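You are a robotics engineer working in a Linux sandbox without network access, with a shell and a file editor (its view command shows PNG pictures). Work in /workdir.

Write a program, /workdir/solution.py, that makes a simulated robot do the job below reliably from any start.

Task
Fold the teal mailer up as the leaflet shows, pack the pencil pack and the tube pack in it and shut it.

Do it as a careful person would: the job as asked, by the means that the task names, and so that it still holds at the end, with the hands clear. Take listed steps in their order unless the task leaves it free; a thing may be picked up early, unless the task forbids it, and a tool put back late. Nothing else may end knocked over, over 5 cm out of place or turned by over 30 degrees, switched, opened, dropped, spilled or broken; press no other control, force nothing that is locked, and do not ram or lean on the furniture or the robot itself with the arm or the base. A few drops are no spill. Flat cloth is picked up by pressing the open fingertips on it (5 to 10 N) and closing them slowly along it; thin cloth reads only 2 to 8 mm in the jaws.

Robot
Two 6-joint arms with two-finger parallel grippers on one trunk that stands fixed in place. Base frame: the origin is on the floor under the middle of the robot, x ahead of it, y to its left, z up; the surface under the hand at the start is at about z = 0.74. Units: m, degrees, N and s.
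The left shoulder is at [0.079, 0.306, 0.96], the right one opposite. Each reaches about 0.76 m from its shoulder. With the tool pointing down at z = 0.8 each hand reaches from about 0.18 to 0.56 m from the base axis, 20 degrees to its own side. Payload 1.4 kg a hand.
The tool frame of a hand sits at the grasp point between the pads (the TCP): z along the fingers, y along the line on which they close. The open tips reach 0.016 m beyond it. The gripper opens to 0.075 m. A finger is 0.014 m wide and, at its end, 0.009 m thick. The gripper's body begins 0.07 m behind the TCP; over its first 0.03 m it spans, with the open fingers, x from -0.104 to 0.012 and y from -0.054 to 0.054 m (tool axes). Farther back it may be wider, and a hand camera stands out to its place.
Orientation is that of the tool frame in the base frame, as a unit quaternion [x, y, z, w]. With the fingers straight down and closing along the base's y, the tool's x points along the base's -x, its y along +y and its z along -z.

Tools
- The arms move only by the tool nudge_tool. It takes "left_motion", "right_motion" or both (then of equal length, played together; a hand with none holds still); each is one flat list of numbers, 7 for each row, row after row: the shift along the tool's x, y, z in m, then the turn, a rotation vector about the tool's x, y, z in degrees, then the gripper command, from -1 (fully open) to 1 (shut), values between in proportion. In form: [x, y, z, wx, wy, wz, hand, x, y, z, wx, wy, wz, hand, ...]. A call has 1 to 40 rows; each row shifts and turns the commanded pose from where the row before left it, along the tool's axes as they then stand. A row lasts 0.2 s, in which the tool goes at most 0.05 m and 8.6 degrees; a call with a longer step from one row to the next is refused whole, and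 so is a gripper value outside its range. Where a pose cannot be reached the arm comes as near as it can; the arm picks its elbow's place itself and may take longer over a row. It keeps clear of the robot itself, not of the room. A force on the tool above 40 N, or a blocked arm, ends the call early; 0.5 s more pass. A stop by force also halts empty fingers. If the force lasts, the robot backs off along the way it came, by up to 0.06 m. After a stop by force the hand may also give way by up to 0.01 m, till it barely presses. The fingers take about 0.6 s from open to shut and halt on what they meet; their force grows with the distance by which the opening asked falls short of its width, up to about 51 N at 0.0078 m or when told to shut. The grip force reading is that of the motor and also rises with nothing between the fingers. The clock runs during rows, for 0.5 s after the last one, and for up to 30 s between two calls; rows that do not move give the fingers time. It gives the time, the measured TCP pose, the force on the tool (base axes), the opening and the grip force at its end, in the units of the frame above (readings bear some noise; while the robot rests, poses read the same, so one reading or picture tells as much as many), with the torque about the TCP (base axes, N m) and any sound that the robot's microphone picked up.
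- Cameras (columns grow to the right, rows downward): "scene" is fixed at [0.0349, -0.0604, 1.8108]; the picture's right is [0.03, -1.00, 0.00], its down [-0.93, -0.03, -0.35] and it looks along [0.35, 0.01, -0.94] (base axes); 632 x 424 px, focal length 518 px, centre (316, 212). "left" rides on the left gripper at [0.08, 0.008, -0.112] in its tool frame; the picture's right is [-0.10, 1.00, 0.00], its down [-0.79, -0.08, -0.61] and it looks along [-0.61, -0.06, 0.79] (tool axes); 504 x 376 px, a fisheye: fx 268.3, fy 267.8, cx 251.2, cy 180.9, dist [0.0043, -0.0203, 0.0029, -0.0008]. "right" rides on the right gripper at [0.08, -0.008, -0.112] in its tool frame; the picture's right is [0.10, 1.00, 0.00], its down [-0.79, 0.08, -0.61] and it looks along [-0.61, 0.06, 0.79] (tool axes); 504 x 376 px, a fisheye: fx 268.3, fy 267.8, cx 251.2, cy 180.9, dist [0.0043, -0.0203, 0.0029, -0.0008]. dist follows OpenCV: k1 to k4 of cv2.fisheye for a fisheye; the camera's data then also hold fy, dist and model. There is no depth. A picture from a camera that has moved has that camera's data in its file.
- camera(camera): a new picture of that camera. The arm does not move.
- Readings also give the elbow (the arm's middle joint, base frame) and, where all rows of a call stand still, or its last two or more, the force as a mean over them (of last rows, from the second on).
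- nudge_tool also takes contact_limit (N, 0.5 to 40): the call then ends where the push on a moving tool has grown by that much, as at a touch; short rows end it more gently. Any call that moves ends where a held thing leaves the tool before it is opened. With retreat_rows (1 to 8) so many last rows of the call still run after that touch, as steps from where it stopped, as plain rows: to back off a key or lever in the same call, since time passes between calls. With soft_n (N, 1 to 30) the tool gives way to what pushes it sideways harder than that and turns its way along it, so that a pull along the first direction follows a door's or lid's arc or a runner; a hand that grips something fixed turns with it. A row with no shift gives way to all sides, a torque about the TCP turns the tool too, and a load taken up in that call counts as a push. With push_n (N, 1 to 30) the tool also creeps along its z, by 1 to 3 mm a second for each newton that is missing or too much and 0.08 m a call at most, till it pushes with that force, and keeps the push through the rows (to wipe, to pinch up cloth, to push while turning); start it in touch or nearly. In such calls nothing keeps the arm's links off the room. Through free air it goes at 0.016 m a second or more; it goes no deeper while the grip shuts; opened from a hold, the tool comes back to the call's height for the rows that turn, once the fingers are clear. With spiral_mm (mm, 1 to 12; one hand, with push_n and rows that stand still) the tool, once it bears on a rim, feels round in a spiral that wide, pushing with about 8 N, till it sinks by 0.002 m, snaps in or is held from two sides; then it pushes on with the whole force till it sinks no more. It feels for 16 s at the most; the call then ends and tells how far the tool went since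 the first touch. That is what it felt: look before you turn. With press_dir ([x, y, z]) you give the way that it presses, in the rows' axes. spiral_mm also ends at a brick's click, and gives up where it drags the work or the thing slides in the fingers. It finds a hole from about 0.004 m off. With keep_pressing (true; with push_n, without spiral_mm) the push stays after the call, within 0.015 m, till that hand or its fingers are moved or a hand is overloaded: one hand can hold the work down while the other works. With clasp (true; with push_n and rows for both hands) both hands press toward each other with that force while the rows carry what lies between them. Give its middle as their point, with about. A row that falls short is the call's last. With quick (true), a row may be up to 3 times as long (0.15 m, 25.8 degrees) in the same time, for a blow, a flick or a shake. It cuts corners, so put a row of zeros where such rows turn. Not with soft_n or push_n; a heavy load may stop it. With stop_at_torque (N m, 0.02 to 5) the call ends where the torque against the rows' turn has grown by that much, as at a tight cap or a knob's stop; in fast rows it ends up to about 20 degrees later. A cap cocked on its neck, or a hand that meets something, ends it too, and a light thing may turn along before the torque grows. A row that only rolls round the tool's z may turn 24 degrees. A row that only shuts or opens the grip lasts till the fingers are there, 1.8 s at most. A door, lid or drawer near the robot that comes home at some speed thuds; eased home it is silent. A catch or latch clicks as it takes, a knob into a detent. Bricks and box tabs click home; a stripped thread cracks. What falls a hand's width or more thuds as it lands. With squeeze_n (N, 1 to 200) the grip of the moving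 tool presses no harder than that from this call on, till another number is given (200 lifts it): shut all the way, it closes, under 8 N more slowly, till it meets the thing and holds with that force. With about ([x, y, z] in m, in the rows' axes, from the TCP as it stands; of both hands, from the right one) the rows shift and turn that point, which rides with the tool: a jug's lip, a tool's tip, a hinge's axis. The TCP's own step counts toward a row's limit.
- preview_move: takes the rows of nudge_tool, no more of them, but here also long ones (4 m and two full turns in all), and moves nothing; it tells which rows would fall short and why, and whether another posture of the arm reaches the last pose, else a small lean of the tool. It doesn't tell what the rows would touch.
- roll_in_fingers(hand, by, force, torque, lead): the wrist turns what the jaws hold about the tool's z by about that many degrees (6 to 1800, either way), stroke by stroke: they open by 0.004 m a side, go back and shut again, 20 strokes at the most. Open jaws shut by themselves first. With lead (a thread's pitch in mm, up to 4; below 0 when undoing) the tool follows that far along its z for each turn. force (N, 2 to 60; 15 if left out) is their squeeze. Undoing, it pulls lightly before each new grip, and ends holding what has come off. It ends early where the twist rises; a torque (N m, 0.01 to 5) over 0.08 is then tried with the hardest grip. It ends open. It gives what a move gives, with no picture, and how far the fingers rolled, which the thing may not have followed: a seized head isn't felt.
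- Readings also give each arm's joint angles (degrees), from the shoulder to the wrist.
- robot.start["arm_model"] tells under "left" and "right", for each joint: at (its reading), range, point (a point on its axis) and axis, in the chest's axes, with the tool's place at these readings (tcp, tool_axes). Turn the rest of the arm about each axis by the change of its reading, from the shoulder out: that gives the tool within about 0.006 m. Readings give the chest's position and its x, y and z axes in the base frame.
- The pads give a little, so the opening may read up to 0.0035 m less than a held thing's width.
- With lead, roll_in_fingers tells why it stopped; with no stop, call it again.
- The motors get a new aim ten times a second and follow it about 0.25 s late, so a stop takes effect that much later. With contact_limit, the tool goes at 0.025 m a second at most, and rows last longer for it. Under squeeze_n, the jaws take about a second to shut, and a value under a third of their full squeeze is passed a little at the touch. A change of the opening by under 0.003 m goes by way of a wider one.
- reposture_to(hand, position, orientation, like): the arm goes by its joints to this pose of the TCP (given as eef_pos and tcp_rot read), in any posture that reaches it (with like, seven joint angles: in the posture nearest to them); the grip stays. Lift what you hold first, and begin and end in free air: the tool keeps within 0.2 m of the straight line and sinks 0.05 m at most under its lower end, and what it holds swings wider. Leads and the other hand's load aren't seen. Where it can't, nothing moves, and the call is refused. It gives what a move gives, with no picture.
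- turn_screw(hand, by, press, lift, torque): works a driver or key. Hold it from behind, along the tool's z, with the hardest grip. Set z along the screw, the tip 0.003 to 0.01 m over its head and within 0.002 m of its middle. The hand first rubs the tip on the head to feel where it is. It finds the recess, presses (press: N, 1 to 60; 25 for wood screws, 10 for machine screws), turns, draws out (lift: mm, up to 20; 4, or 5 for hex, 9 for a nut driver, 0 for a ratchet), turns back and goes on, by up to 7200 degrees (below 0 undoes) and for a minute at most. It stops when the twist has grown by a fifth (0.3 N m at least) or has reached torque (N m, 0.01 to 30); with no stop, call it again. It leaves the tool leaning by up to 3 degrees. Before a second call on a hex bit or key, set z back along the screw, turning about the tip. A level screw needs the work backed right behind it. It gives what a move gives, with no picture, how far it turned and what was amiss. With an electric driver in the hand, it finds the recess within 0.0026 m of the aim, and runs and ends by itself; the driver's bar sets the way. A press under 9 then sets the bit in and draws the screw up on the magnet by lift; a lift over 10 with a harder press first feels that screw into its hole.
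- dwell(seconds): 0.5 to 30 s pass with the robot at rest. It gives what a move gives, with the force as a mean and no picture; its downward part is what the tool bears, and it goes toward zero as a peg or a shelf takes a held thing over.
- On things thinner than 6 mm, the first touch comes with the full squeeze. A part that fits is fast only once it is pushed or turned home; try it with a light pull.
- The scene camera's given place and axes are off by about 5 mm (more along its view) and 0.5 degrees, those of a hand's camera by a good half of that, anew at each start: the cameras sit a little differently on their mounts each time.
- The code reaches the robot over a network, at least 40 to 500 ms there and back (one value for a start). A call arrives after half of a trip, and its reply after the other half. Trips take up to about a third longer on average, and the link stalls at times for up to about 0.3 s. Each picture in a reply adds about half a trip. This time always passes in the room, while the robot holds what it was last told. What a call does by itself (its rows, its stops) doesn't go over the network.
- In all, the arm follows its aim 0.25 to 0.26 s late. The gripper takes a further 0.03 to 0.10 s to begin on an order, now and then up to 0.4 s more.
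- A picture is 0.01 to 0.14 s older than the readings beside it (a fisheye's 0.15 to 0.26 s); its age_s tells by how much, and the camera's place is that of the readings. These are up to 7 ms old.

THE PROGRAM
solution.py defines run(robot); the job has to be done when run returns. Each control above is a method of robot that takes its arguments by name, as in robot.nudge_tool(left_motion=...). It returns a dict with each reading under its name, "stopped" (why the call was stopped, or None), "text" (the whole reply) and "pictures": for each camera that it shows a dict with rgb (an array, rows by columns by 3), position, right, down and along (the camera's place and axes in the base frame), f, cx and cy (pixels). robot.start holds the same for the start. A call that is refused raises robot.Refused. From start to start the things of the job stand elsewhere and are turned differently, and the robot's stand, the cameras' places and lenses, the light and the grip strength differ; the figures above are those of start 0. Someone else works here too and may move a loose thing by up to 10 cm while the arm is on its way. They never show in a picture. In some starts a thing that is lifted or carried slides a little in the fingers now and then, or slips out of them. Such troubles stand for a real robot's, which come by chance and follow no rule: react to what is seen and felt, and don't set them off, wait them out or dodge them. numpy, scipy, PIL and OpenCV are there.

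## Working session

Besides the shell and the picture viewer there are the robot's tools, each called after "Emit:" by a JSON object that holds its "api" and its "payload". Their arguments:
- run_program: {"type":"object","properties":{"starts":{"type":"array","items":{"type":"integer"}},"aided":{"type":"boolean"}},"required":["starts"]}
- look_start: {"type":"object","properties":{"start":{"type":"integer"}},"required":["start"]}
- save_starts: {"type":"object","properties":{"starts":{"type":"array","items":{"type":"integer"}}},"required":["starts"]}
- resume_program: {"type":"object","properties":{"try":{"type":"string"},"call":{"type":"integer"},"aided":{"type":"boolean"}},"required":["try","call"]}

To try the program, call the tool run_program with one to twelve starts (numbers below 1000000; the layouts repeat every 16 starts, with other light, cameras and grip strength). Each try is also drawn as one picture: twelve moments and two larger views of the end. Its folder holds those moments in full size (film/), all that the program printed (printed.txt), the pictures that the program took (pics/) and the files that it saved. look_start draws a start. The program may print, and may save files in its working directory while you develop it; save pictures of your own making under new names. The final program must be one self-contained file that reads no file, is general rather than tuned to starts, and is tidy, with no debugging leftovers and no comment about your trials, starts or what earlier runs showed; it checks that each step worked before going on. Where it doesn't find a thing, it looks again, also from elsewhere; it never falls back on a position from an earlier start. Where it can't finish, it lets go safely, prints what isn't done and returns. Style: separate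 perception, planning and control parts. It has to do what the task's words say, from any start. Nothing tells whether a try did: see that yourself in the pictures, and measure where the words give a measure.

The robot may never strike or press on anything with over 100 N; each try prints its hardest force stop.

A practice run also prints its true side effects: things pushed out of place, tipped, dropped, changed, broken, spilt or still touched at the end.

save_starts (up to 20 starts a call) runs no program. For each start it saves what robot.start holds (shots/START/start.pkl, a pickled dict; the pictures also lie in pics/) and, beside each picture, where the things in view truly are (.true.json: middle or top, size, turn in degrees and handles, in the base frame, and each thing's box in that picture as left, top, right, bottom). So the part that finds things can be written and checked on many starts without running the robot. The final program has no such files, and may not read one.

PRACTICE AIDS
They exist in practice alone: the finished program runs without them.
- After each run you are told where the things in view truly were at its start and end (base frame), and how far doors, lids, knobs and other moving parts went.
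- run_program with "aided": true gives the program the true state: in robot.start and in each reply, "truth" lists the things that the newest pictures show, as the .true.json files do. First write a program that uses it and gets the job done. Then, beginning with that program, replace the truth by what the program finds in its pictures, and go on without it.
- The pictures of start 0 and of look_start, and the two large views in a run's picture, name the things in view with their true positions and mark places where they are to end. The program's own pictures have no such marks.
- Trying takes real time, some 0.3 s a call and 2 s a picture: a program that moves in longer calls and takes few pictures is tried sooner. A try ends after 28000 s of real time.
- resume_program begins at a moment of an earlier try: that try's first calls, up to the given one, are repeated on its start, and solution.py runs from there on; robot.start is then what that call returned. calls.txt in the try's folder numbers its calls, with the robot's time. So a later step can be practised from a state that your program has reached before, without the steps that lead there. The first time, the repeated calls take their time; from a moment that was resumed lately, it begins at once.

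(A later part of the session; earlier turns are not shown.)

```bash
cd /workdir; cat src/a_geometry.py; cat src/b2_planning.py
```

```text
"""Fold the teal mailer, pack the two packs in it and shut it."""
import cv2
import numpy as np
from scipy.ndimage import map_coordinates
from scipy.optimize import least_squares
from scipy.spatial.transform import Rotation

# ======================================================================================
# Geometry
# ======================================================================================

HANDS = ("left", "right")
SIDE = {"left": 1.0, "right": -1.0}
OTHER = {"left": "right", "right": "left"}
EX, EY, UP = np.eye(3)
MM = 1e-3
TABLE = 0.74
TIP = 0.016


def sind(a):
    return np.sin(np.radians(a))


def cosd(a):
    return np.cos(np.radians(a))


def wrap(a, period=360.0):
    return (a + period / 2) % period - period / 2


def unit(v):
    v = np.asarray(v, float)
    return v / (np.linalg.norm(v, axis=-1, keepdims=True) + 1e-12)


def exp_rot(v):
    t = float(np.sqrt(v[0] ** 2 + v[1] ** 2 + v[2] ** 2)) + 1e-12
    k = np.array([[0, -v[2], v[1]], [v[2], 0, -v[0]], [-v[1], v[0], 0]]) / t
    return np.eye(3) + np.sin(t) * k + (1 - np.cos(t)) * k @ k


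def log_rot(R):
    return Rotation.from_matrix(R).as_rotvec()


def turn(axis, degrees):
    return exp_rot(unit(axis) * np.radians(degrees))


def pose(p=(0, 0, 0), R=np.eye(3)):
    T = np.eye(4)
    T[:3, :3], T[:3, 3] = R, p
    return T


def inverse(T):
    return pose(-T[:3, :3].T @ T[:3, 3], T[:3, :3].T)


def apply(T, points):
    return np.asarray(points, float) @ T[:3, :3].T + T[:3, 3]


def shifted(T, d):
    return pose(T[:3, 3] + d, T[:3, :3])


def nudged(T, twist):
    """T shifted by twist[:3] and turned about its own origin by twist[3:], in outer axes."""
    return pose(T[:3, 3] + twist[:3], exp_rot(twist[3:]) @ T[:3, :3])


def frame(z, x):
    z = unit(z)
    x = unit(x - z * np.dot(x, z))
    return np.column_stack([x, np.cross(z, x), z])


def table_pose(x, y, yaw):
    return pose([x, y, TABLE], turn(UP, yaw))


def yaw_of(T):
    return float(np.degrees(np.arctan2(T[1, 0], T[0, 0])))


def between(A, B, t):
    R = A[:3, :3] @ exp_rot(t * log_rot(A[:3, :3].T @ B[:3, :3]))
    return pose(A[:3, 3] * (1 - t) + B[:3, 3] * t, R)


def steps(A, B, shift, degrees):
    angle = np.degrees(np.linalg.norm(log_rot(A[:3, :3].T @ B[:3, :3])))
    return max(1, int(np.ceil(max(np.linalg.norm(A[:3, 3] - B[:3, 3]) / shift, angle / degrees) - 1e-9)))


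class Kinematics:
    """One arm's joint chain, all joints at zero, and its closed-form inverse."""

    LOW = np.radians([-148, -88, 2, -88, 2, -118])
    HIGH = np.radians([173, 118, 175, 88, 178, 118])

    def __init__(self, hand):
        s = self.side = SIDE[hand]
        y = 0.3 * s
        self.shoulder = np.array([0.06, y, 0.96])
        self.points = np.array([[0.06, y, 0.92], [0.08, y, 0.96], [0.08, y, 1.224],
                                [0.02, y, 1.469], [0.02, y, 1.543], [0.02, y, 1.543]])
        self.axes = np.array([[0, 0, -s], [0, 1, 0], [0, 1, 0], [0, 1, 0], [-s, 0, 0], [0, 1, 0]], float)
        self.tool = pose([0.064, y - s * 0.1663, 1.543], [[1, 0, 0], [0, 0, -s], [0, s, 0]])

    def chain(self, q):
        """The tool pose, and a point on each joint's axis with that axis."""
        T, points, axes = np.eye(4), [], []
        for p, a, angle in zip(self.points, self.axes, q):
            points.append(apply(T, p))
            axes.append(T[:3, :3] @ a)
            R = exp_rot(a * angle)
            T = T @ pose(p - R @ p, R)
        return T @ self.tool, np.array(points), np.array(axes)

    def forward(self, q):
        return self.chain(q)[0]

    def jacobian(self, q):
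        T, points, axes = self.chain(q)
        return np.vstack([np.cross(axes, T[:3, 3] - points).T, axes.T])

    def solve(self, T):
        """Joint angles for a tool pose, or None beyond the arm's length."""
        s, R = self.side, T[:3, :3]
        wrist = T[:3, 3] - 0.1663 * R[:, 2] - 0.044 * R[:, 0] - self.shoulder
        azimuth = np.arctan2(wrist[1], wrist[0])
        z = exp_rot([0, 0, -azimuth]) @ R[:, 2]
        pitch = np.arctan2(z[0], z[2]) % (2 * np.pi)
        r = np.hypot(wrist[0], wrist[1]) - 0.02 - 0.074 * np.sin(pitch)
        h = wrist[2] - 0.074 * np.cos(pitch)
        upper, fore, crank = 0.264, np.hypot(0.06, 0.245), np.arctan2(0.06, 0.245)
        c = (r * r + h * h - upper ** 2 - fore ** 2) / (2 * upper * fore)
        if abs(c) > 1:
            return None
        elbow = np.arccos(c)
        lift = np.arctan2(r, h) - np.arctan2(fore * np.sin(elbow), upper + fore * np.cos(elbow))
        q = np.array([-s * azimuth, lift, elbow + crank, pitch - lift - elbow - crank,
                      np.arccos(np.clip(-s * z[1], -1, 1)), 0.0])
        unrolled, _, axes = self.chain(q)
        x = unrolled[:3, 0]
        q[5] = np.arctan2(np.cross(x, R[:, 0]) @ axes[5], x @ R[:, 0])
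        return q

    def margin(self, T):
        """Degrees left to the nearest joint limit or to a stretched elbow."""
        q = self.solve(T)
        if q is None:
            return -90.0
        return float(np.degrees(min(np.minimum(q - self.LOW, self.HIGH - q).min(), q[2] - 0.4)))


KINEMATICS = {hand: Kinematics(hand) for hand in HANDS}


# ======================================================================================
# The mailer: u runs along its length, v toward the lid, w up
# ======================================================================================

CARD = 3 * MM
HALF_LENGTH, HALF_WIDTH, WALL = 88 * MM, 51.5 * MM, 58 * MM


class Panel:
    """A convex piece of the blank. Its outline (mm) begins and ends on its crease."""

    def __init__(self, name, parent, outward, outline, creases=()):
        self.name, self.parent = name, parent
        self.outline = np.column_stack([np.array(outline) * MM, np.zeros(len(outline))])
        self.hinge = (self.outline[0] + self.outline[-1]) / 2
        self.axis = np.cross([*outward, 0.0], UP)
        self.middle = self.outline.mean(0)
        self.along = unit(np.roll(self.outline, -1, 0) - self.outline)
        self.normals = np.cross(self.along, UP)
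        self.normals *= np.sign(((self.outline - self.middle) * self.normals).sum(1))[:, None]
        self.creases = {len(outline) - 1, *creases}

    def contains(self, points, margin=0.0):
        return (points @ self.normals.T - (self.outline * self.normals).sum(1) < margin).all(-1)


def _panels():
    def symmetric(half):
        return half + [(-u, v) for u, v in reversed(half)]

    corner = [(49 + 22 * cosd(a), 238 + 22 * sind(a)) for a in (0, 30, 60, 90)]
    panels = [
        Panel("floor", None, (1, 0), symmetric([(88, -51.5), (88, 51.5)]), (0, 1, 2)),
        Panel("front", "floor", (0, -1), symmetric([(85, -51.5), (85, -109.5)]), (0, 2)),
        Panel("back", "floor", (0, 1), symmetric([(85, 51.5), (85, 109.5)]), (0, 1, 2)),
        Panel("lid", "back", (0, 1), symmetric([(77, 109.5), (77, 209)]), (0, 1, 2)),
        Panel("tuck", "lid", (0, 1), symmetric([(71, 209)] + corner)),
    ]
    ear = [(85, 55), (130, 55), (130, 92), (108, 107), (85, 107)]
    wing = [(77, 114), (85, 116), (95, 121), (105, 129), (115, 140), (125, 154), (125, 186), (77, 203)]
    for s, tag in ((1, "+"), (-1, "-")):
        def add(name, parent, outline, creases=()):
            panels.append(Panel(name + tag, parent, (s, 0), [(s * u, v) for u, v in outline], creases))

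        add("front ear", "front", [(u, -v) for u, v in ear])
        add("back ear", "back", ear)
        add("wing", "lid", wing)
        add("outer", "floor", [(88, -53), (146.3, -53), (146.3, 53), (88, 53)], (1,))
        add("top", "outer" + tag, [(146.3, -49.5), (153, -49.5), (153, 49.5), (146.3, 49.5)], (1,))
        add("inner", "top" + tag, [(153, -49.5), (209.5, -47), (209.5, 47), (153, 49.5)])
    return panels


PANELS = _panels()
INDEX = {panel.name: k for k, panel in enumerate(PANELS)}
PARENT = [INDEX.get(panel.parent, -1) for panel in PANELS]


def panel_poses(M, angles):
    """For each panel, the motion from the flat blank's mid-plane to its place; angles in radians."""
    poses = [M @ pose([0, 0, CARD / 2])]
    for panel, parent, angle in zip(PANELS[1:], PARENT[1:], angles):
        R = exp_rot(panel.axis * angle)
        poses.append(poses[parent] @ pose(panel.hinge - R @ panel.hinge, R))
    return np.array(poses)


def carried_by():
    """Which panels (rows) each crease (columns) carries."""
    table = np.zeros((len(PANELS), len(PANELS)), bool)
    for k in range(1, len(PANELS)):
        table[k] = table[PARENT[k]]
        table[k, k] = True
    return table[:, 1:]


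CARRIED = carried_by()
from b_perception import *
from scipy.spatial import ConvexHull
# ======================================================================================
# Planning
# ======================================================================================

OPEN = 0.075
FINGER = 8 * MM
STIFFNESS = np.array([80, 80, 80, 10, 10, 10.0])
STICTION = np.radians([0.28, 0.88, 0.53, 0.52, 0.42, 0.45])
SAG = np.radians([0, 0, -0.22, 0.08, -0.05, 0])


class Setback(Exception):
    """A step did not go as planned."""


class Way:
    """A true tool pose, the jaws' opening, and the force and torque to exert at a point of the tool."""

    def __init__(self, T, opening=None, force=(0, 0, 0), point=(0, 0, TIP), torque=(0, 0, 0)):
        self.T, self.opening = T, opening
        self.force, self.point, self.torque = (np.array(v, float) for v in (force, point, torque))

    def toward(self, other, t):
        def mix(a, b):
            return a * (1 - t) + b * t

        point = mix(self.point, other.point)
        R = between(self.T, other.T, t)[:3, :3]
        p = mix(apply(self.T, point), apply(other.T, point)) - R @ point
        return Way(pose(p, R), mix(self.opening, other.opening), mix(self.force, other.force), point,
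                   mix(self.torque, other.torque))

    def wrench(self):
        return np.concatenate([self.force, np.cross(self.T[:3, :3] @ self.point, self.force) + self.torque])


def reach(M, p, R, point=(0, 0, TIP), opening=None, force=(0, 0, 0), torque=(0, 0, 0)):
    """The way that puts a point of the tool at p with orientation R, all given in the frame M."""
    return Way(M @ pose(np.asarray(p, float) - R @ point, R), opening, M[:3, :3] @ force, point, M[:3, :3] @ torque)


BALLS = np.array([[0, 0, 9], [92, 0, -123], [-50, 0, -90], [-44, 0, -166]]) * MM


def trunk_gap(T):
    """How far a hand keeps from the robot's own trunk and shoulders."""
    P = apply(T, BALLS)
    gaps = np.hypot(np.maximum(P[:, 0] - 0.153, 0), np.maximum(P[:, 2] - 0.86, 0)) - [0.025, 0.025, 0.07, 0.08]
    return min(gaps.min(), np.hypot(T[0, 3] - 0.06, abs(T[1, 3]) - 0.3) - 0.2)


def hand_gap(A, B):
    """How far two hands keep from each other."""
    radii = np.array([0.025, 0.025, 0.07, 0.07])
    return (np.linalg.norm(apply(A, BALLS)[:, None] - apply(B, BALLS), axis=2) - radii[:, None] - radii).min()


def comfort(hand, way):
    """The least margin of a way, in degrees to a joint's limit or millimetres to the trunk."""
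    kinematics = KINEMATICS[hand]
    margin = kinematics.margin(way.T)
    if margin < 0:
        return margin
    margin = min(margin, trunk_gap(way.T) / MM)
    if way.force.any():
        q = kinematics.solve(way.T)
        q = q + kinematics.jacobian(q).T @ way.wrench() / STIFFNESS
        margin = min(margin, np.degrees(np.minimum(q - kinematics.LOW, kinematics.HIGH - q).min()),
                     trunk_gap(kinematics.forward(q)) / MM)
    return margin


def cuboid(xs, ys, zs):
    return np.array([[x, y, z] for x in xs for y in ys for z in zs]) * MM


FINGER_SOLIDS = [cuboid((-7, 7), (0, 8), (-12, 16)), gripper_solids(0)[0] * [1, 1, 1] - [0, 0, 3 * MM]]
HAND_SOLIDS = [cuboid((-104, 12), (-54, 54), (-70, -100)), cuboid((-85, 0), (-40, 40), (-100, -200)),
               cuboid((0, 85), (-10, 10), (-105, -122)), cuboid((72, 114), (-24, 24), (-98, -145))]
FINGER_FACES, HAND_FACES = ([ConvexHull(solid).equations for solid in solids] for solids in (FINGER_SOLIDS, HAND_SOLIDS))


def _panel_samples(panel, spacing=12 * MM):
    low, high = panel.outline.min(0), panel.outline.max(0)
    grid = np.array([[u, v, 0] for u in np.arange(low[0], high[0], 2 * spacing) for v in np.arange(low[1], high[1], 2 * spacing)])
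    borders = [np.linspace(a, b, int(np.linalg.norm(b - a) / spacing) + 1, endpoint=False)
               for a, b in zip(panel.outline, np.roll(panel.outline, -1, 0))]
    return np.vstack([grid[panel.contains(grid)]] + borders)


PANEL_SAMPLES = [_panel_samples(panel) for panel in PANELS]


def mailer_points(M, angles):
    return np.vstack([apply(T, samples) for T, samples in zip(panel_poses(M, angles), PANEL_SAMPLES)])


def room_gap(T, opening, points):
    """How far a hand keeps from the table and from these points."""
    local = (points - T[:3, 3]) @ T[:3, :3]
    folded = np.column_stack([local[:, 0], abs(local[:, 1]) - opening / 2, local[:, 2]])
    gaps = [(X @ faces[:, :3].T + faces[:, 3]).max(1).min()
            for X, solids in ((folded, FINGER_FACES), (local, HAND_FACES)) for faces in solids]
    finger = np.vstack(FINGER_SOLIDS) + [0, opening / 2, 0]
    corners = np.vstack(HAND_SOLIDS + [finger, finger * [1, -1, 1]])
    return min(*gaps, apply(T, corners)[:, 2].min() - TABLE)


def raised(hand, T, lift):
    """A reachable pose this much above T, leaning toward the shoulder as far as it must."""
    p = T[:3, 3] + UP * lift
    home = unit((KINEMATICS[hand].shoulder - p) * [1, 1, 0])
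    tilt = np.cross(T[:3, 2], -UP)
    upright = exp_rot(unit(tilt) * np.arccos(np.clip(-T[2, 2], -1, 1))) @ T[:3, :3]
    easy = pose(p, turn(np.cross(UP, home), 35) @ upright)
    options = [between(pose(p, T[:3, :3]), easy, t) for t in np.linspace(0, 1, 7)]
    return next((S for S in options if comfort(hand, Way(S)) > 8), None)


def line(A, B):
    count = steps(A, B, 0.025, 8)
    return [between(A, B, (k + 1) / count) for k in range(count)]


def swing(hand, A, B):
    """Poses from A to B that turn each joint evenly and do not dip."""
    kinematics = KINEMATICS[hand]
    a, b = kinematics.solve(A), kinematics.solve(B)
    count = max(steps(A, B, 0.04, 8), int(np.degrees(abs(b - a).max()) / 8) + 1)
    poses = []
    for t in np.arange(1, count + 1) / count:
        T = kinematics.forward(a + (b - a) * t)
        high = shifted(T, UP * max(A[2, 3] * (1 - t) + B[2, 3] * t - T[2, 3], 0))
        poses.append(high if kinematics.margin(high) > 3 else T)
    return poses


def route(hand, start, goal, points, other):
    """Ways through free air from start to goal, clear of the points and of the other hand's pose."""
    if KINEMATICS[hand].margin(goal.T) < 0:
        raise Setback(f"the {hand} hand cannot reach {np.round(goal.T[:3, 3], 3)}")

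    def gap(T, opening):
        return min(room_gap(T, opening, points), hand_gap(T, other) + 0.02, trunk_gap(T) + 0.02)

    opening = max(start.opening, goal.opening)
    ends = [(way.T[:3, 3], gap(way.T, way.opening)) for way in (start, goal)]
    best = (-np.inf, None)
    for height in np.arange(0.74, 1.07, 0.04):
        A, B = (raised(hand, way.T, max(height - way.T[2, 3], 0)) if height > way.T[2, 3] else way.T for way in (start, goal))
        if A is None or B is None:
            continue
        ways = [Way(T, start.opening) for T in line(start.T, A)] + [Way(T, opening) for T in swing(hand, A, B)]
        ways += [Way(T, goal.opening) for T in line(B, goal.T)]
        slack = min(min(gap(way.T, way.opening) - min(0.03, *(g + 0.3 * np.linalg.norm(way.T[:3, 3] - p) for p, g in ends)),
                        KINEMATICS[hand].margin(way.T)) for way in ways)
        if slack > best[0]:
            best = (slack, ways)
        if slack > -2 * MM:
            break
    if best[0] < -0.03:
        raise Setback(f"the {hand} hand finds no free way to {np.round(goal.T[:3, 3], 3)}")
    return best[1][:-1] + [goal]
```

```bash
cd /workdir; cat src/c_control.py; cat dev/lab.py; cat dev/ops.py; cat dev/feas.py
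```

```text
from b2_planning import *
# ======================================================================================
# Control
# ======================================================================================


class Arm:
    """What one arm was told and what it read, and how both differ from where the tool truly is."""

    def __init__(self, hand, belief, reply):
        self.hand, self.belief, self.kinematics = hand, belief, KINEMATICS[hand]
        self.local, self.drift = np.zeros(6), np.zeros(6)
        self.take(reply)
        self.restart(self.width)

    def take(self, reply):
        self.read = pose(reply[self.hand + "_eef_pos"], Rotation.from_quat(reply[self.hand + "_tcp_rot"]).as_matrix())
        q = self.kinematics.solve(self.read)
        self.q = np.radians(np.delete(reply[self.hand + "_joint angles"], 2)) if q is None else q
        self.width = reply[self.hand + "_gripper_width"]
        self.force = np.array(reply[self.hand + "_force"])

    def restart(self, opening):
        self.told, self.way = self.read, Way(self.pose, opening)

    @property
    def offsets(self):
        return self.belief.x[Belief.JOINTS[self.hand]]

    @property
    def pose(self):
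        return nudged(self.kinematics.forward(self.q + self.offsets), self.local)

    def joints_for(self, T):
        q = self.kinematics.solve(nudged(T, -self.local))
        if q is None or (q - self.offsets < Kinematics.LOW).any() or (q - self.offsets > Kinematics.HIGH).any():
            raise Setback(f"the {self.hand} hand cannot reach {np.round(T[:3, 3], 3)}")
        return q - self.offsets

    def rows(self, ways, shift, degrees, hold):
        """Commanded poses and grips along the ways, led on for the joints' friction and give."""
        path, last = [], self.way
        for way in ways:
            way.opening = last.opening if way.opening is None else way.opening
            count = max(steps(last.T, way.T, shift, degrees), int(np.linalg.norm(way.force - last.force) / 5) + 1)
            path += [last.toward(way, (i + 1) / count) for i in range(count)]
            last = way
        joints = [self.joints_for(way.T) for way in [self.way] + path]
        rows, told = [], self.told
        for way, before, q in zip(path, joints, joints[1:]):
            self.drift = np.clip(self.drift + (q - before) / np.radians(0.1), -1, 1)
            aim = self.kinematics.forward(q + SAG + STICTION * self.drift + self.kinematics.jacobian(q).T @ way.wrench() / STIFFNESS)
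            count = steps(told, aim, 0.049, 8.5)
            grip = float(np.clip(1 - 2 * way.opening / OPEN, -1, 1))
            rows += [(between(told, aim, (i + 1) / count), grip) for i in range(count)]
            told = aim
        self.way = last
        return rows + rows[-1:] * hold


class Rig:
    """The robot's two arms and three cameras."""

    def __init__(self, robot):
        self.robot, self.belief = robot, Belief()
        self.random = np.random.default_rng(0)
        self.arms = {hand: Arm(hand, self.belief, robot.start) for hand in HANDS}
        self.mounts = {hand: find_mount(Picture(robot.start["pictures"][hand]), hand) for hand in HANDS}

    def move(self, ways, shift=0.04, degrees=8, hold=0, **options):
        """Move one hand or both along their ways."""
        rows = {hand: self.arms[hand].rows(way if isinstance(way, list) else [way], shift, degrees, hold)
                for hand, way in ways.items()}
        length = max(map(len, rows.values()))
        for first in range(0, length, 40):
            motions = {}
            for hand, path in rows.items():
                arm, numbers = self.arms[hand], []
                for T, grip in (path + path[-1:] * (length - len(path)))[first:first + 40]:
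                    step = inverse(arm.told) @ T
                    numbers += [*step[:3, 3], *np.degrees(log_rot(step[:3, :3])), grip]
                    arm.told = T
                motions[hand + "_motion"] = [round(float(n), 6) for n in numbers]
            self._take(self.robot.nudge_tool(**motions, **options))

    def obstacles(self):
        return mailer_points(self.belief.place(), self.belief.x[Belief.ANGLES])

    def route(self, hand, goal):
        arm = self.arms[hand]
        goal.opening = arm.way.opening if goal.opening is None else goal.opening
        return route(hand, arm.way, goal, self.obstacles(), self.arms[OTHER[hand]].pose)

    def _take(self, reply):
        trouble = reply["stopped"]
        for hand, arm in self.arms.items():
            arm.take(reply)
            short = [reply[key] for key in reply if key.startswith(hand) and "out of reach" in key]
            if reply["stopped"] or short:
                arm.restart(arm.way.opening)
                trouble = trouble or f"the {hand} hand fell short: {short[0]}"
        if trouble:
            raise Setback(trouble)

    def sight(self, camera):
        picture = Picture(self.robot.camera(camera=camera)["pictures"][camera])
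        arms = {hand: (arm.q, arm.width) for hand, arm in self.arms.items()}
        return Sighting(self.belief, picture, arms, *((camera, self.mounts[camera]) if camera in HANDS else ()))

    def accept(self, sighting, x, P):
        """Take over a fit; the arms' ways keep meaning the poses that the arms are in."""
        before = {hand: arm.pose for hand, arm in self.arms.items()}
        self.belief.x, self.belief.P = x, P
        if sighting.hand:
            self.arms[sighting.hand].local = x[Belief.LOCAL].copy()
        for hand, arm in self.arms.items():
            arm.way.T = arm.pose @ inverse(before[hand]) @ arm.way.T

    def look(self, camera):
        sighting = self.sight(camera)
        x, P, outline, match = sighting.fit(self.random)
        self.accept(sighting, x, P)
        return sighting, outline, match
"""dev harness: logs, prints truth"""
import sys,pickle; sys.path.insert(0,'/workdir/dev')
from viz import *
from c_control import *
class Spy:
    def __init__(s,r): s.r=r; s.start=r.start; s.n=0; s.ang={}; s.M=None; s.tilt=0; s.things={}; s.last=r.start; s.log=[]; s.note(r.start); s.Refused=r.Refused
    def note(s,res):
        s.fresh=set()
        for t in res.get('truth',[]):
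            n=t['name'].replace('teal mailer ',''); s.things[n]=t
            if n in NAMES: s.ang[NAMES[n]]=t['now']; s.fresh.add(NAMES[n])
            if n=='teal mailer': s.M=table_pose(*t['centre'][:2],t['yaw']); s.tilt=t['tilt']; s.z=t['centre'][2]
        if 'left_eef_pos' in res: s.last=res
    def __getattr__(s,k):
        def call(**kw):
            res=getattr(s.r,k)(**kw); s.n+=1; s.note(res)
            extra={a:b for a,b in res.items() if not a.startswith(('left_','right_','chest','left joints','right joints')) and a not in('taken','time','text','pictures','truth','stopped')}
            if extra: print('   EXTRA',extra)
            if k=='camera': s.log.append(dict(n=s.n,cam=kw['camera'],pic=res['pictures'][kw['camera']],state={k:v for k,v in s.last.items() if k not in('text','pictures','truth')},ang=dict(s.ang),fresh=s.fresh,M=s.M,tilt=s.tilt,things=dict(s.things)))
            return res
        return call
f0=lambda v:'['+' '.join('%.0f'%x for x in v)+']'
class Lab(Rig):
    def __init__(g,robot,state=None):
        g.spy=Spy(robot)
        if state:
            g.robot,g.belief,g.random=g.spy,Belief(),np.random.default_rng(0); g.arms={h:Arm(h,g.belief,robot.start) for h in HANDS}
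        else: super().__init__(g.spy)
        g.views=[]; g.flex=[]; g.cheat=True
        if state:
            d=pickle.load(open(state,'rb')); g.belief.x,g.belief.P,g.mounts=d['x'],d['P'],d['mounts']
            for h,a in g.arms.items(): a.local,a.drift,a.told,a.way=d[h]
            for k,v in d['ang'].items(): g.spy.ang.setdefault(k,v)
            g.spy.n=d['n']; g.spy.M=d['M'] if g.spy.M is None else g.spy.M
    def _take(g,reply):
        if not reply['stopped']:
            for h,a in g.arms.items(): g.flex.append((h,a.told,read_T(reply,h),np.r_[reply[h+'_force'],reply[h+'_ft_torque']],a.drift.copy(),a.way.force.copy()))
        super()._take(reply)
    def mark(g,name):
        pickle.dump(dict(x=g.belief.x,P=g.belief.P,mounts=g.mounts,ang=g.spy.ang,n=g.spy.n,M=g.spy.M,**{h:(a.local,a.drift,a.told,a.way) for h,a in g.arms.items()}),open(name+'.st','wb')); print('MARK',name,g.spy.n)
    def truth_prior(g):
        g.belief.expect_place(g.spy.M,.001,.6)
        for k,v in g.spy.ang.items(): g.belief.expect_angle(k,v,1.5 if k in g.spy.fresh or abs(v)<1 else 8)
    def look(g,c):
        if g.cheat:
            pic=Picture(g.robot.camera(camera=c)['pictures'][c]); g.truth_prior()
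            s=Sighting(g.belief,pic,{h:(a.q,a.width) for h,a in g.arms.items()},*((c,g.mounts[c]) if c in HANDS else ()))
            x,P,o,m=s.fit(g.random); g.accept(s,x,P)
        else: s,o,m=super().look(c)
        print('   look',c,len(m),'%.2f'%(m>.4).mean(),'local',f0(g.belief.x[40:43]*1e3),np.degrees(g.belief.x[43:]).round(1))
        Image.fromarray(overlay(s,g.belief.x,o,m,1.25 if c in HANDS else 1,'%d'%g.spy.n)).save('v%03d.png'%g.spy.n)
        return s,o,m
    def obstacles(g):
        if g.cheat: g.truth_prior()
        return super().obstacles()
    @property
    def M(g): return g.spy.M if g.cheat else g.belief.place()
    def st(g,tag,hands='lr',only=None):
        s=g.spy; M=s.M; out=[]
        for h,a in g.arms.items():
            if h[0] in hands:
                p=a.way.point; now=apply(inverse(M)@a.pose,p); want=apply(inverse(M)@a.way.T,p)
                out.append('|%s%s e%s F%s w%.0f g%.0f'%(h[0].upper(),f0(now*1e3),f0((now-want)*1e3),f0(M[:3,:3].T@a.force),a.width*1e3,s.last[h+'_gripper_force']))
        ang=' '.join('%s=%.0f%s'%(k,v,'' if k in s.fresh else '*') for k,v in sorted(s.ang.items()) if (abs(v)>1.5 if only is None else any(o in k for o in only)))
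        print(s.n,tag,'t%.0f'%s.last['time'],f0([*M[:2,3]*1e3,yaw_of(M)])+('' if not s.tilt else 'tilt%d'%s.tilt),ang,*out)
    def snap(g,c,name=None):
        Image.fromarray(g.robot.camera(camera=c)['pictures'][c]['rgb']).save((name or 's%03d'%g.spy.n)+'.png')
    def save(g): pickle.dump(dict(log=g.spy.log,flex=g.flex,mounts=g.mounts),open('log.pkl','wb'))
def lab(robot,fn,state=None):
    g=Lab(robot,state)
    try: fn(g)
    except Setback as e: print('SETBACK',e); g.st('end')
    finally: g.save()
from lab import *
def lean_R(out,cam,lean):
    """closing axis along out; the hand's body leans toward out"""
    return turn(np.cross(UP,out),lean)@frame(-UP,np.asarray(cam,float))
def ysign(out,cam): return np.sign(frame(-UP,np.asarray(cam,float))[:,1]@out)
def toward_robot(M,axis):
    axis=np.asarray(axis,float); return axis*-np.sign((M[:3,:3]@axis)[0])
def here(g,h,M,point): return apply(inverse(M)@g.arms[h].pose,point)
def park(g,*hands,z=.93):
    g.move({h:g.route(h,Way(pose([.30,.36*SIDE[h],z],frame(-UP,-EX)))) for h in hands})
def goto(g,h,way,rise=0.):
    g.move({h:g.route(h,way)})
def drag(g,h,p,cam,M1,N=16,op=.062):
    M=g.M; R=frame(-UP,np.asarray(cam,float)); p=np.array(p,float); pt=np.array([0,0,TIP])
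    g.move({h:g.route(h,reach(M,p+[0,0,.07],R,opening=op))+[reach(M,p+[0,0,.03],R)]}); g.look(h); M=g.M
    g.move({h:[reach(M,p+[0,0,.008],R),reach(M,p+[0,0,.003],R,force=[0,0,-N])]},shift=.008); g.st('press',h[0])
    n=steps(M@pose(p),M1@pose(p),.06,25); sgn=np.sign(wrap(yaw_of(M1)-yaw_of(M)))
    for k in range(n):
        w=here(g,h,M,pt)[2]; ways=[]
        for t in (k+np.arange(1,6)/5)/n:
            Mk=between(M,M1,t); v=Mk[:3,:3].T@(apply(Mk,p)-apply(between(M,M1,t-.01),p)); om=np.radians(wrap(yaw_of(M1)-yaw_of(M)))*.01*.06
            d=np.hypot(np.linalg.norm(v),om)+1e-9
            ways.append(reach(Mk,p+[0,0,w],R,force=v/d*.37*N+[0,0,-N],torque=UP*om/d*.06*.37*N))
        g.move({h:ways},shift=.012,degrees=5); g.st('drag',h[0])
    T=g.arms[h].pose; g.move({h:[Way(T,force=[0,0,-N/2]),Way(T),Way(shifted(T,[0,0,.07]))]},shift=.015); g.st('up',h[0])
def pinch(g,h,p,out,length,amax=42,N=27,S=9,a0=-3.5,cam=None):
    M=g.M; out=np.array(out,float); cam=toward_robot(M,np.cross(out,UP)) if cam is None else cam; d=OPEN
    p=np.array(p,float)+out*(length+.006-d-FINGER); sg=ysign(out,cam)
    pt=lambda dd: np.array([0,-sg*(dd/2+FINGER),TIP])
    def P(a,w,N=0,dd=d,op=None,q=None): return reach(M,(p if q is None else q)+[0,0,w],lean_R(out,cam,-a),pt(dd),dd if op is None else op,[0,0,-N])
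    arm=g.arms[h]; now=lambda: here(g,h,M,pt(arm.width))
    g.move({h:g.route(h,P(a0,.07))+[P(a0,.022)]}); g.look(h); M=g.M
    g.move({h:P(a0,.010)},shift=.004); p-=(now()-p)*[1,1,0]*.7
    g.move({h:P(a0,.003,1)},shift=.002); g.st('touch',h[0])
    q=now(); g.move({h:[P(a0,0,N/2,q=q),P(a0,0,N,q=q)]}); g.st('press',h[0])
    g.move({h:P(a0,0,N,d-.005,length-.002,now())},squeeze_n=S,hold=4); g.st('squeeze',h[0])
    for a in np.linspace(a0,amax,5)[1:]:
        g.move({h:P(a,0,N,arm.width,length-.006,now())},degrees=3); g.st('lift',h[0])
    q=now()
    g.move({h:[P(amax,0,N*.6,arm.width,length-.006,q),P(amax,0,N*.6,arm.width,d,q)]},hold=3,squeeze_n=200)
    g.move({h:[P(amax,0,0,q=q),P(amax,.004,q=q),P(amax-5,.025,q=q),P(0,.08,q=q)]},shift=.02); g.st('open',h[0])
def holder(g,h,p,out,lean=35,N=20,cam=None,look=True):
    """closed fingers press at p, the hand leaning toward out"""
    M=g.M; out=np.array(out,float); cam=toward_robot(M,np.cross(out,UP)) if cam is None else cam; p=np.array(p,float)
    R=lean_R(out,cam,lean); pt=np.array([0,ysign(out,cam)*FINGER,TIP]); p=p+out*FINGER*cosd(lean)
    g.move({h:g.route(h,reach(M,p+[0,0,.09],R,pt,0))+[reach(M,p+[0,0,.03],R,pt,0)]})
    if look: g.look(h); M=g.M
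    g.move({h:reach(M,p+[0,0,.003],R,pt,0,[0,0,-2])},shift=.006)
    g.move({h:reach(M,here(g,h,M,pt),R,pt,0,[0,0,-N])}); g.st('hold',h[0])
def lift_off(g,h,up=.03,back=.08):
    a=g.arms[h]; T=a.pose
    return [Way(T,point=a.way.point),Way(shifted(T,UP*up)),Way(shifted(T,UP*up-T[:3,2]*back))]
class Sweeper:
    def __init__(s,g,h,hinge,out,cam=None):
        s.g,s.h,s.M,s.out=g,h,g.M,np.array(out,float); s.hinge=np.array(hinge,float)+[0,0,.0015]
        s.cam=toward_robot(s.M,np.cross(s.out,UP)) if cam is None else cam; s.pt=np.array([0,-ysign(s.out,s.cam)*FINGER,TIP])
    def at(s,x,w,lean,F=(0,0)): return reach(s.M,s.hinge+s.out*x+UP*w,lean_R(s.out,s.cam,lean),s.pt,0,s.out*F[0]+UP*F[1])
    def polar(s,r,a,lean,F=0,Fr=0): return s.at(r*cosd(a),r*sind(a),lean,(-F*sind(a)-Fr*cosd(a),F*cosd(a)-Fr*sind(a)))
    def now(s):
        d=here(s.g,s.h,s.g.M,s.pt)-s.hinge; return 'r%.0f a%.0f'%(np.hypot(d@s.out,d[2])*1e3,np.degrees(np.arctan2(d[2],d@s.out))%360)
def clear_of_body(T):
    P=apply(T,[[0,0,.009],[.092,0,-.123],[-.05,0,-.09],[-.044,0,-.166]])
    d=np.hypot(np.maximum(P[:,0]-.153,0),np.maximum(P[:,2]-.86,0))-[.025,.025,.07,.08]
    return min(d.min(),np.hypot(T[0,3]-.06,abs(T[1,3])-.3)-.2)
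GRIPS=np.array([(s*u,v,3) for s in (1,-1) for u,v in ((60,25),(60,-25),(55,-80),(55,80),(45,160),(40,232),(106,78),(106,-78),(117,28),(117,-28),(182,22),(182,-22),(100,170))])*MM
def drag_R(h,p):
    home=unit((KINEMATICS[h].shoulder-p)*[1,1,0]+[0,.15*SIDE[h],0]); return lean_R(home,np.cross(home,UP)*-SIDE[h],22)
def plan_drag(M,M1):
    n=12; path=[between(M,M1,k/n) for k in range(n+1)]; far={}
    for h in HANDS:
        for i,p in enumerate(GRIPS):
            R=drag_R(h,apply(M,p)); k=0
            for Mk in path:
                q=apply(Mk,p); T=pose(q-R[:,2]*TIP,R)
                if q[0]<.32 or KINEMATICS[h].margin(T)<12 or clear_of_body(T)<.025 or (k==0 and KINEMATICS[h].margin(shifted(T,UP*.08))<5): break
                k+=1
            far[h,i]=k
    best=None
    for i,a in enumerate(GRIPS):
        for j,b in enumerate(GRIPS):
            k=min(far['left',i],far['right',j]); d=np.array([apply(Mk,a)-apply(Mk,b) for Mk in path[:k]]).reshape(-1,3)
            ok=d[:,1]>.13; k=k if ok.all() else int(ok.argmin())
            if k>1:
                sc=k+min(np.linalg.norm(a-b),.25)*3
                if best is None or sc>best[0]: best=(sc,path[k-1],a,b)
    return best
def drag2(g,M1,N=8):
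    M=g.M; _,M2,a,b=plan_drag(M,M1); P={'left':a,'right':b}; R={h:drag_R(h,apply(M,P[h])) for h in HANDS}; I=np.eye(4); print('drag',a,b,yaw_of(M2))
    pt={h:np.array([0,FINGER*-np.sign(R[h][2,1]),TIP]) for h in HANDS}
    W=lambda h,Mk,w,F=(0,0,0): reach(I,apply(Mk,P[h])+UP*w,R[h],pt[h],0,F)
    g.move({h:g.route(h,W(h,M,.08))+[W(h,M,.03)] for h in HANDS})
    for h in HANDS: g.look(h)
    M=g.M
    g.move({h:[W(h,M,.004),W(h,M,0,-UP*N)] for h in HANDS},shift=.008); g.st('press')
    n=max(steps(M@pose(P[h]),M2@pose(P[h]),.018,40) for h in HANDS)
    for k in range(n+1):
        ways={}; A,B=between(M,M2,k/n),between(M,M2,min(k+1,n)/n)
        for h in HANDS:
            now=here(g,h,I,pt[h]); step=apply(B,P[h])-apply(A,P[h]); lag=(apply(A,P[h])-now)*[1,1,0]
            F=unit(apply(B,P[h])-apply(between(M,M2,min(k,n-1)/n),P[h]))*.4*N+200*lag
            ways[h]=reach(I,now+step,R[h],pt[h],0,F-UP*N)
            if k%2==0: print('      ',h[0],'lag',f0(lag*1e3),'F',f0(-g.arms[h].force),end='')
        g.move(ways,shift=.01)
        if k%2==0: print('',f0([*g.M[:2,3]*1e3,yaw_of(g.M)]),f0([*B[:2,3]*1e3,yaw_of(B)]))
    g.move({h:lift_off(g,h,.06,.02) for h in HANDS},shift=.02); g.st('up')
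import sys; sys.path.insert(0,'/workdir/dev')
from ops import *
LAY={0:(.343,-.154,-101),1:(.432,.087,-90),2:(.414,0,67),3:(.352,0,-92),4:(.532,-.037,60),5:(.521,-.236,157),6:(.419,-.023,-88),7:(.317,.066,-131),8:(.302,-.113,-81),9:(.497,.101,-133),10:(.434,.147,-73),11:(.42,-.096,-115),12:(.364,-.069,-70),13:(.47,-.169,135),14:(.467,-.059,139),15:(.437,-.029,108)}
FLAP={'front':((0,-.0515),(0,-1),.058,(-.06,-.03,.03,.06)),'tuck':((0,.209),(0,1),.051,(-.035,0,.035)),'inner+':((.153,0),(1,0),.0565,(-.03,.03)),'inner-':((-.153,0),(-1,0),.0565,(-.03,.03)),
 'back':((0,.0515),(0,1),.058,(-.03,0,.03)),'wing+':((.077,.17),(1,0),.048,(0,)),'wing-':((-.077,.17),(-1,0),.048,(0,))}
def ease(h,T,F=(0,0,0)):
    K=KINEMATICS[h]; m=K.margin(T)
    if m<0: return m
    q=K.solve(T); F=np.array(F,float); qc=q+K.jacobian(q).T@np.r_[F,np.cross(T[:3,2]*TIP,F)]/STIFFNESS
    Tc=K.forward(qc)
    return min(m,np.degrees(np.minimum(qc-K.LOW,K.HIGH-qc).min()),clear_of_body(Tc)*1e3,clear_of_body(T)*1e3)
def tool(M,p,out,cam,lean,beta=0):
    R=lean_R(out,cam,lean)@turn(EY,beta); return M@pose(p-R[:,2]*TIP,R)
def options(M,name,N=18):
    H,o,L,al=FLAP[name]; H=np.r_[H,0]; o=np.r_[o,0.]; ax=np.cross(o,UP); res=[]
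    for h in HANDS:
        for s in (1,-1):
            for a in al:
                p=H+ax*a
                mp=min([ease(h,tool(M,p+o*.02,o,ax*s,l),-UP*N) for l in (3,-20,-38)]+[ease(h,tool(M,p+o*.02+UP*.07,o,ax*s,0))])
                mc=max((min(ease(h,tool(M,p+(o*cosd(t)+UP*sind(t))*.04,o,ax*s,90-t,b)) for t in (40,65,90)),b) for b in (-25,0,25))
                res.append((mp,mc[0],h,s,a,mc[1]))
    return max(r[0] for r in res),max(r[1] for r in res)
if __name__=='__main__':
    for k,l in LAY.items():
        M=table_pose(*l); print(k,l,' '.join('%s %d/%d'%(n,*options(M,n)) for n in FLAP))
```

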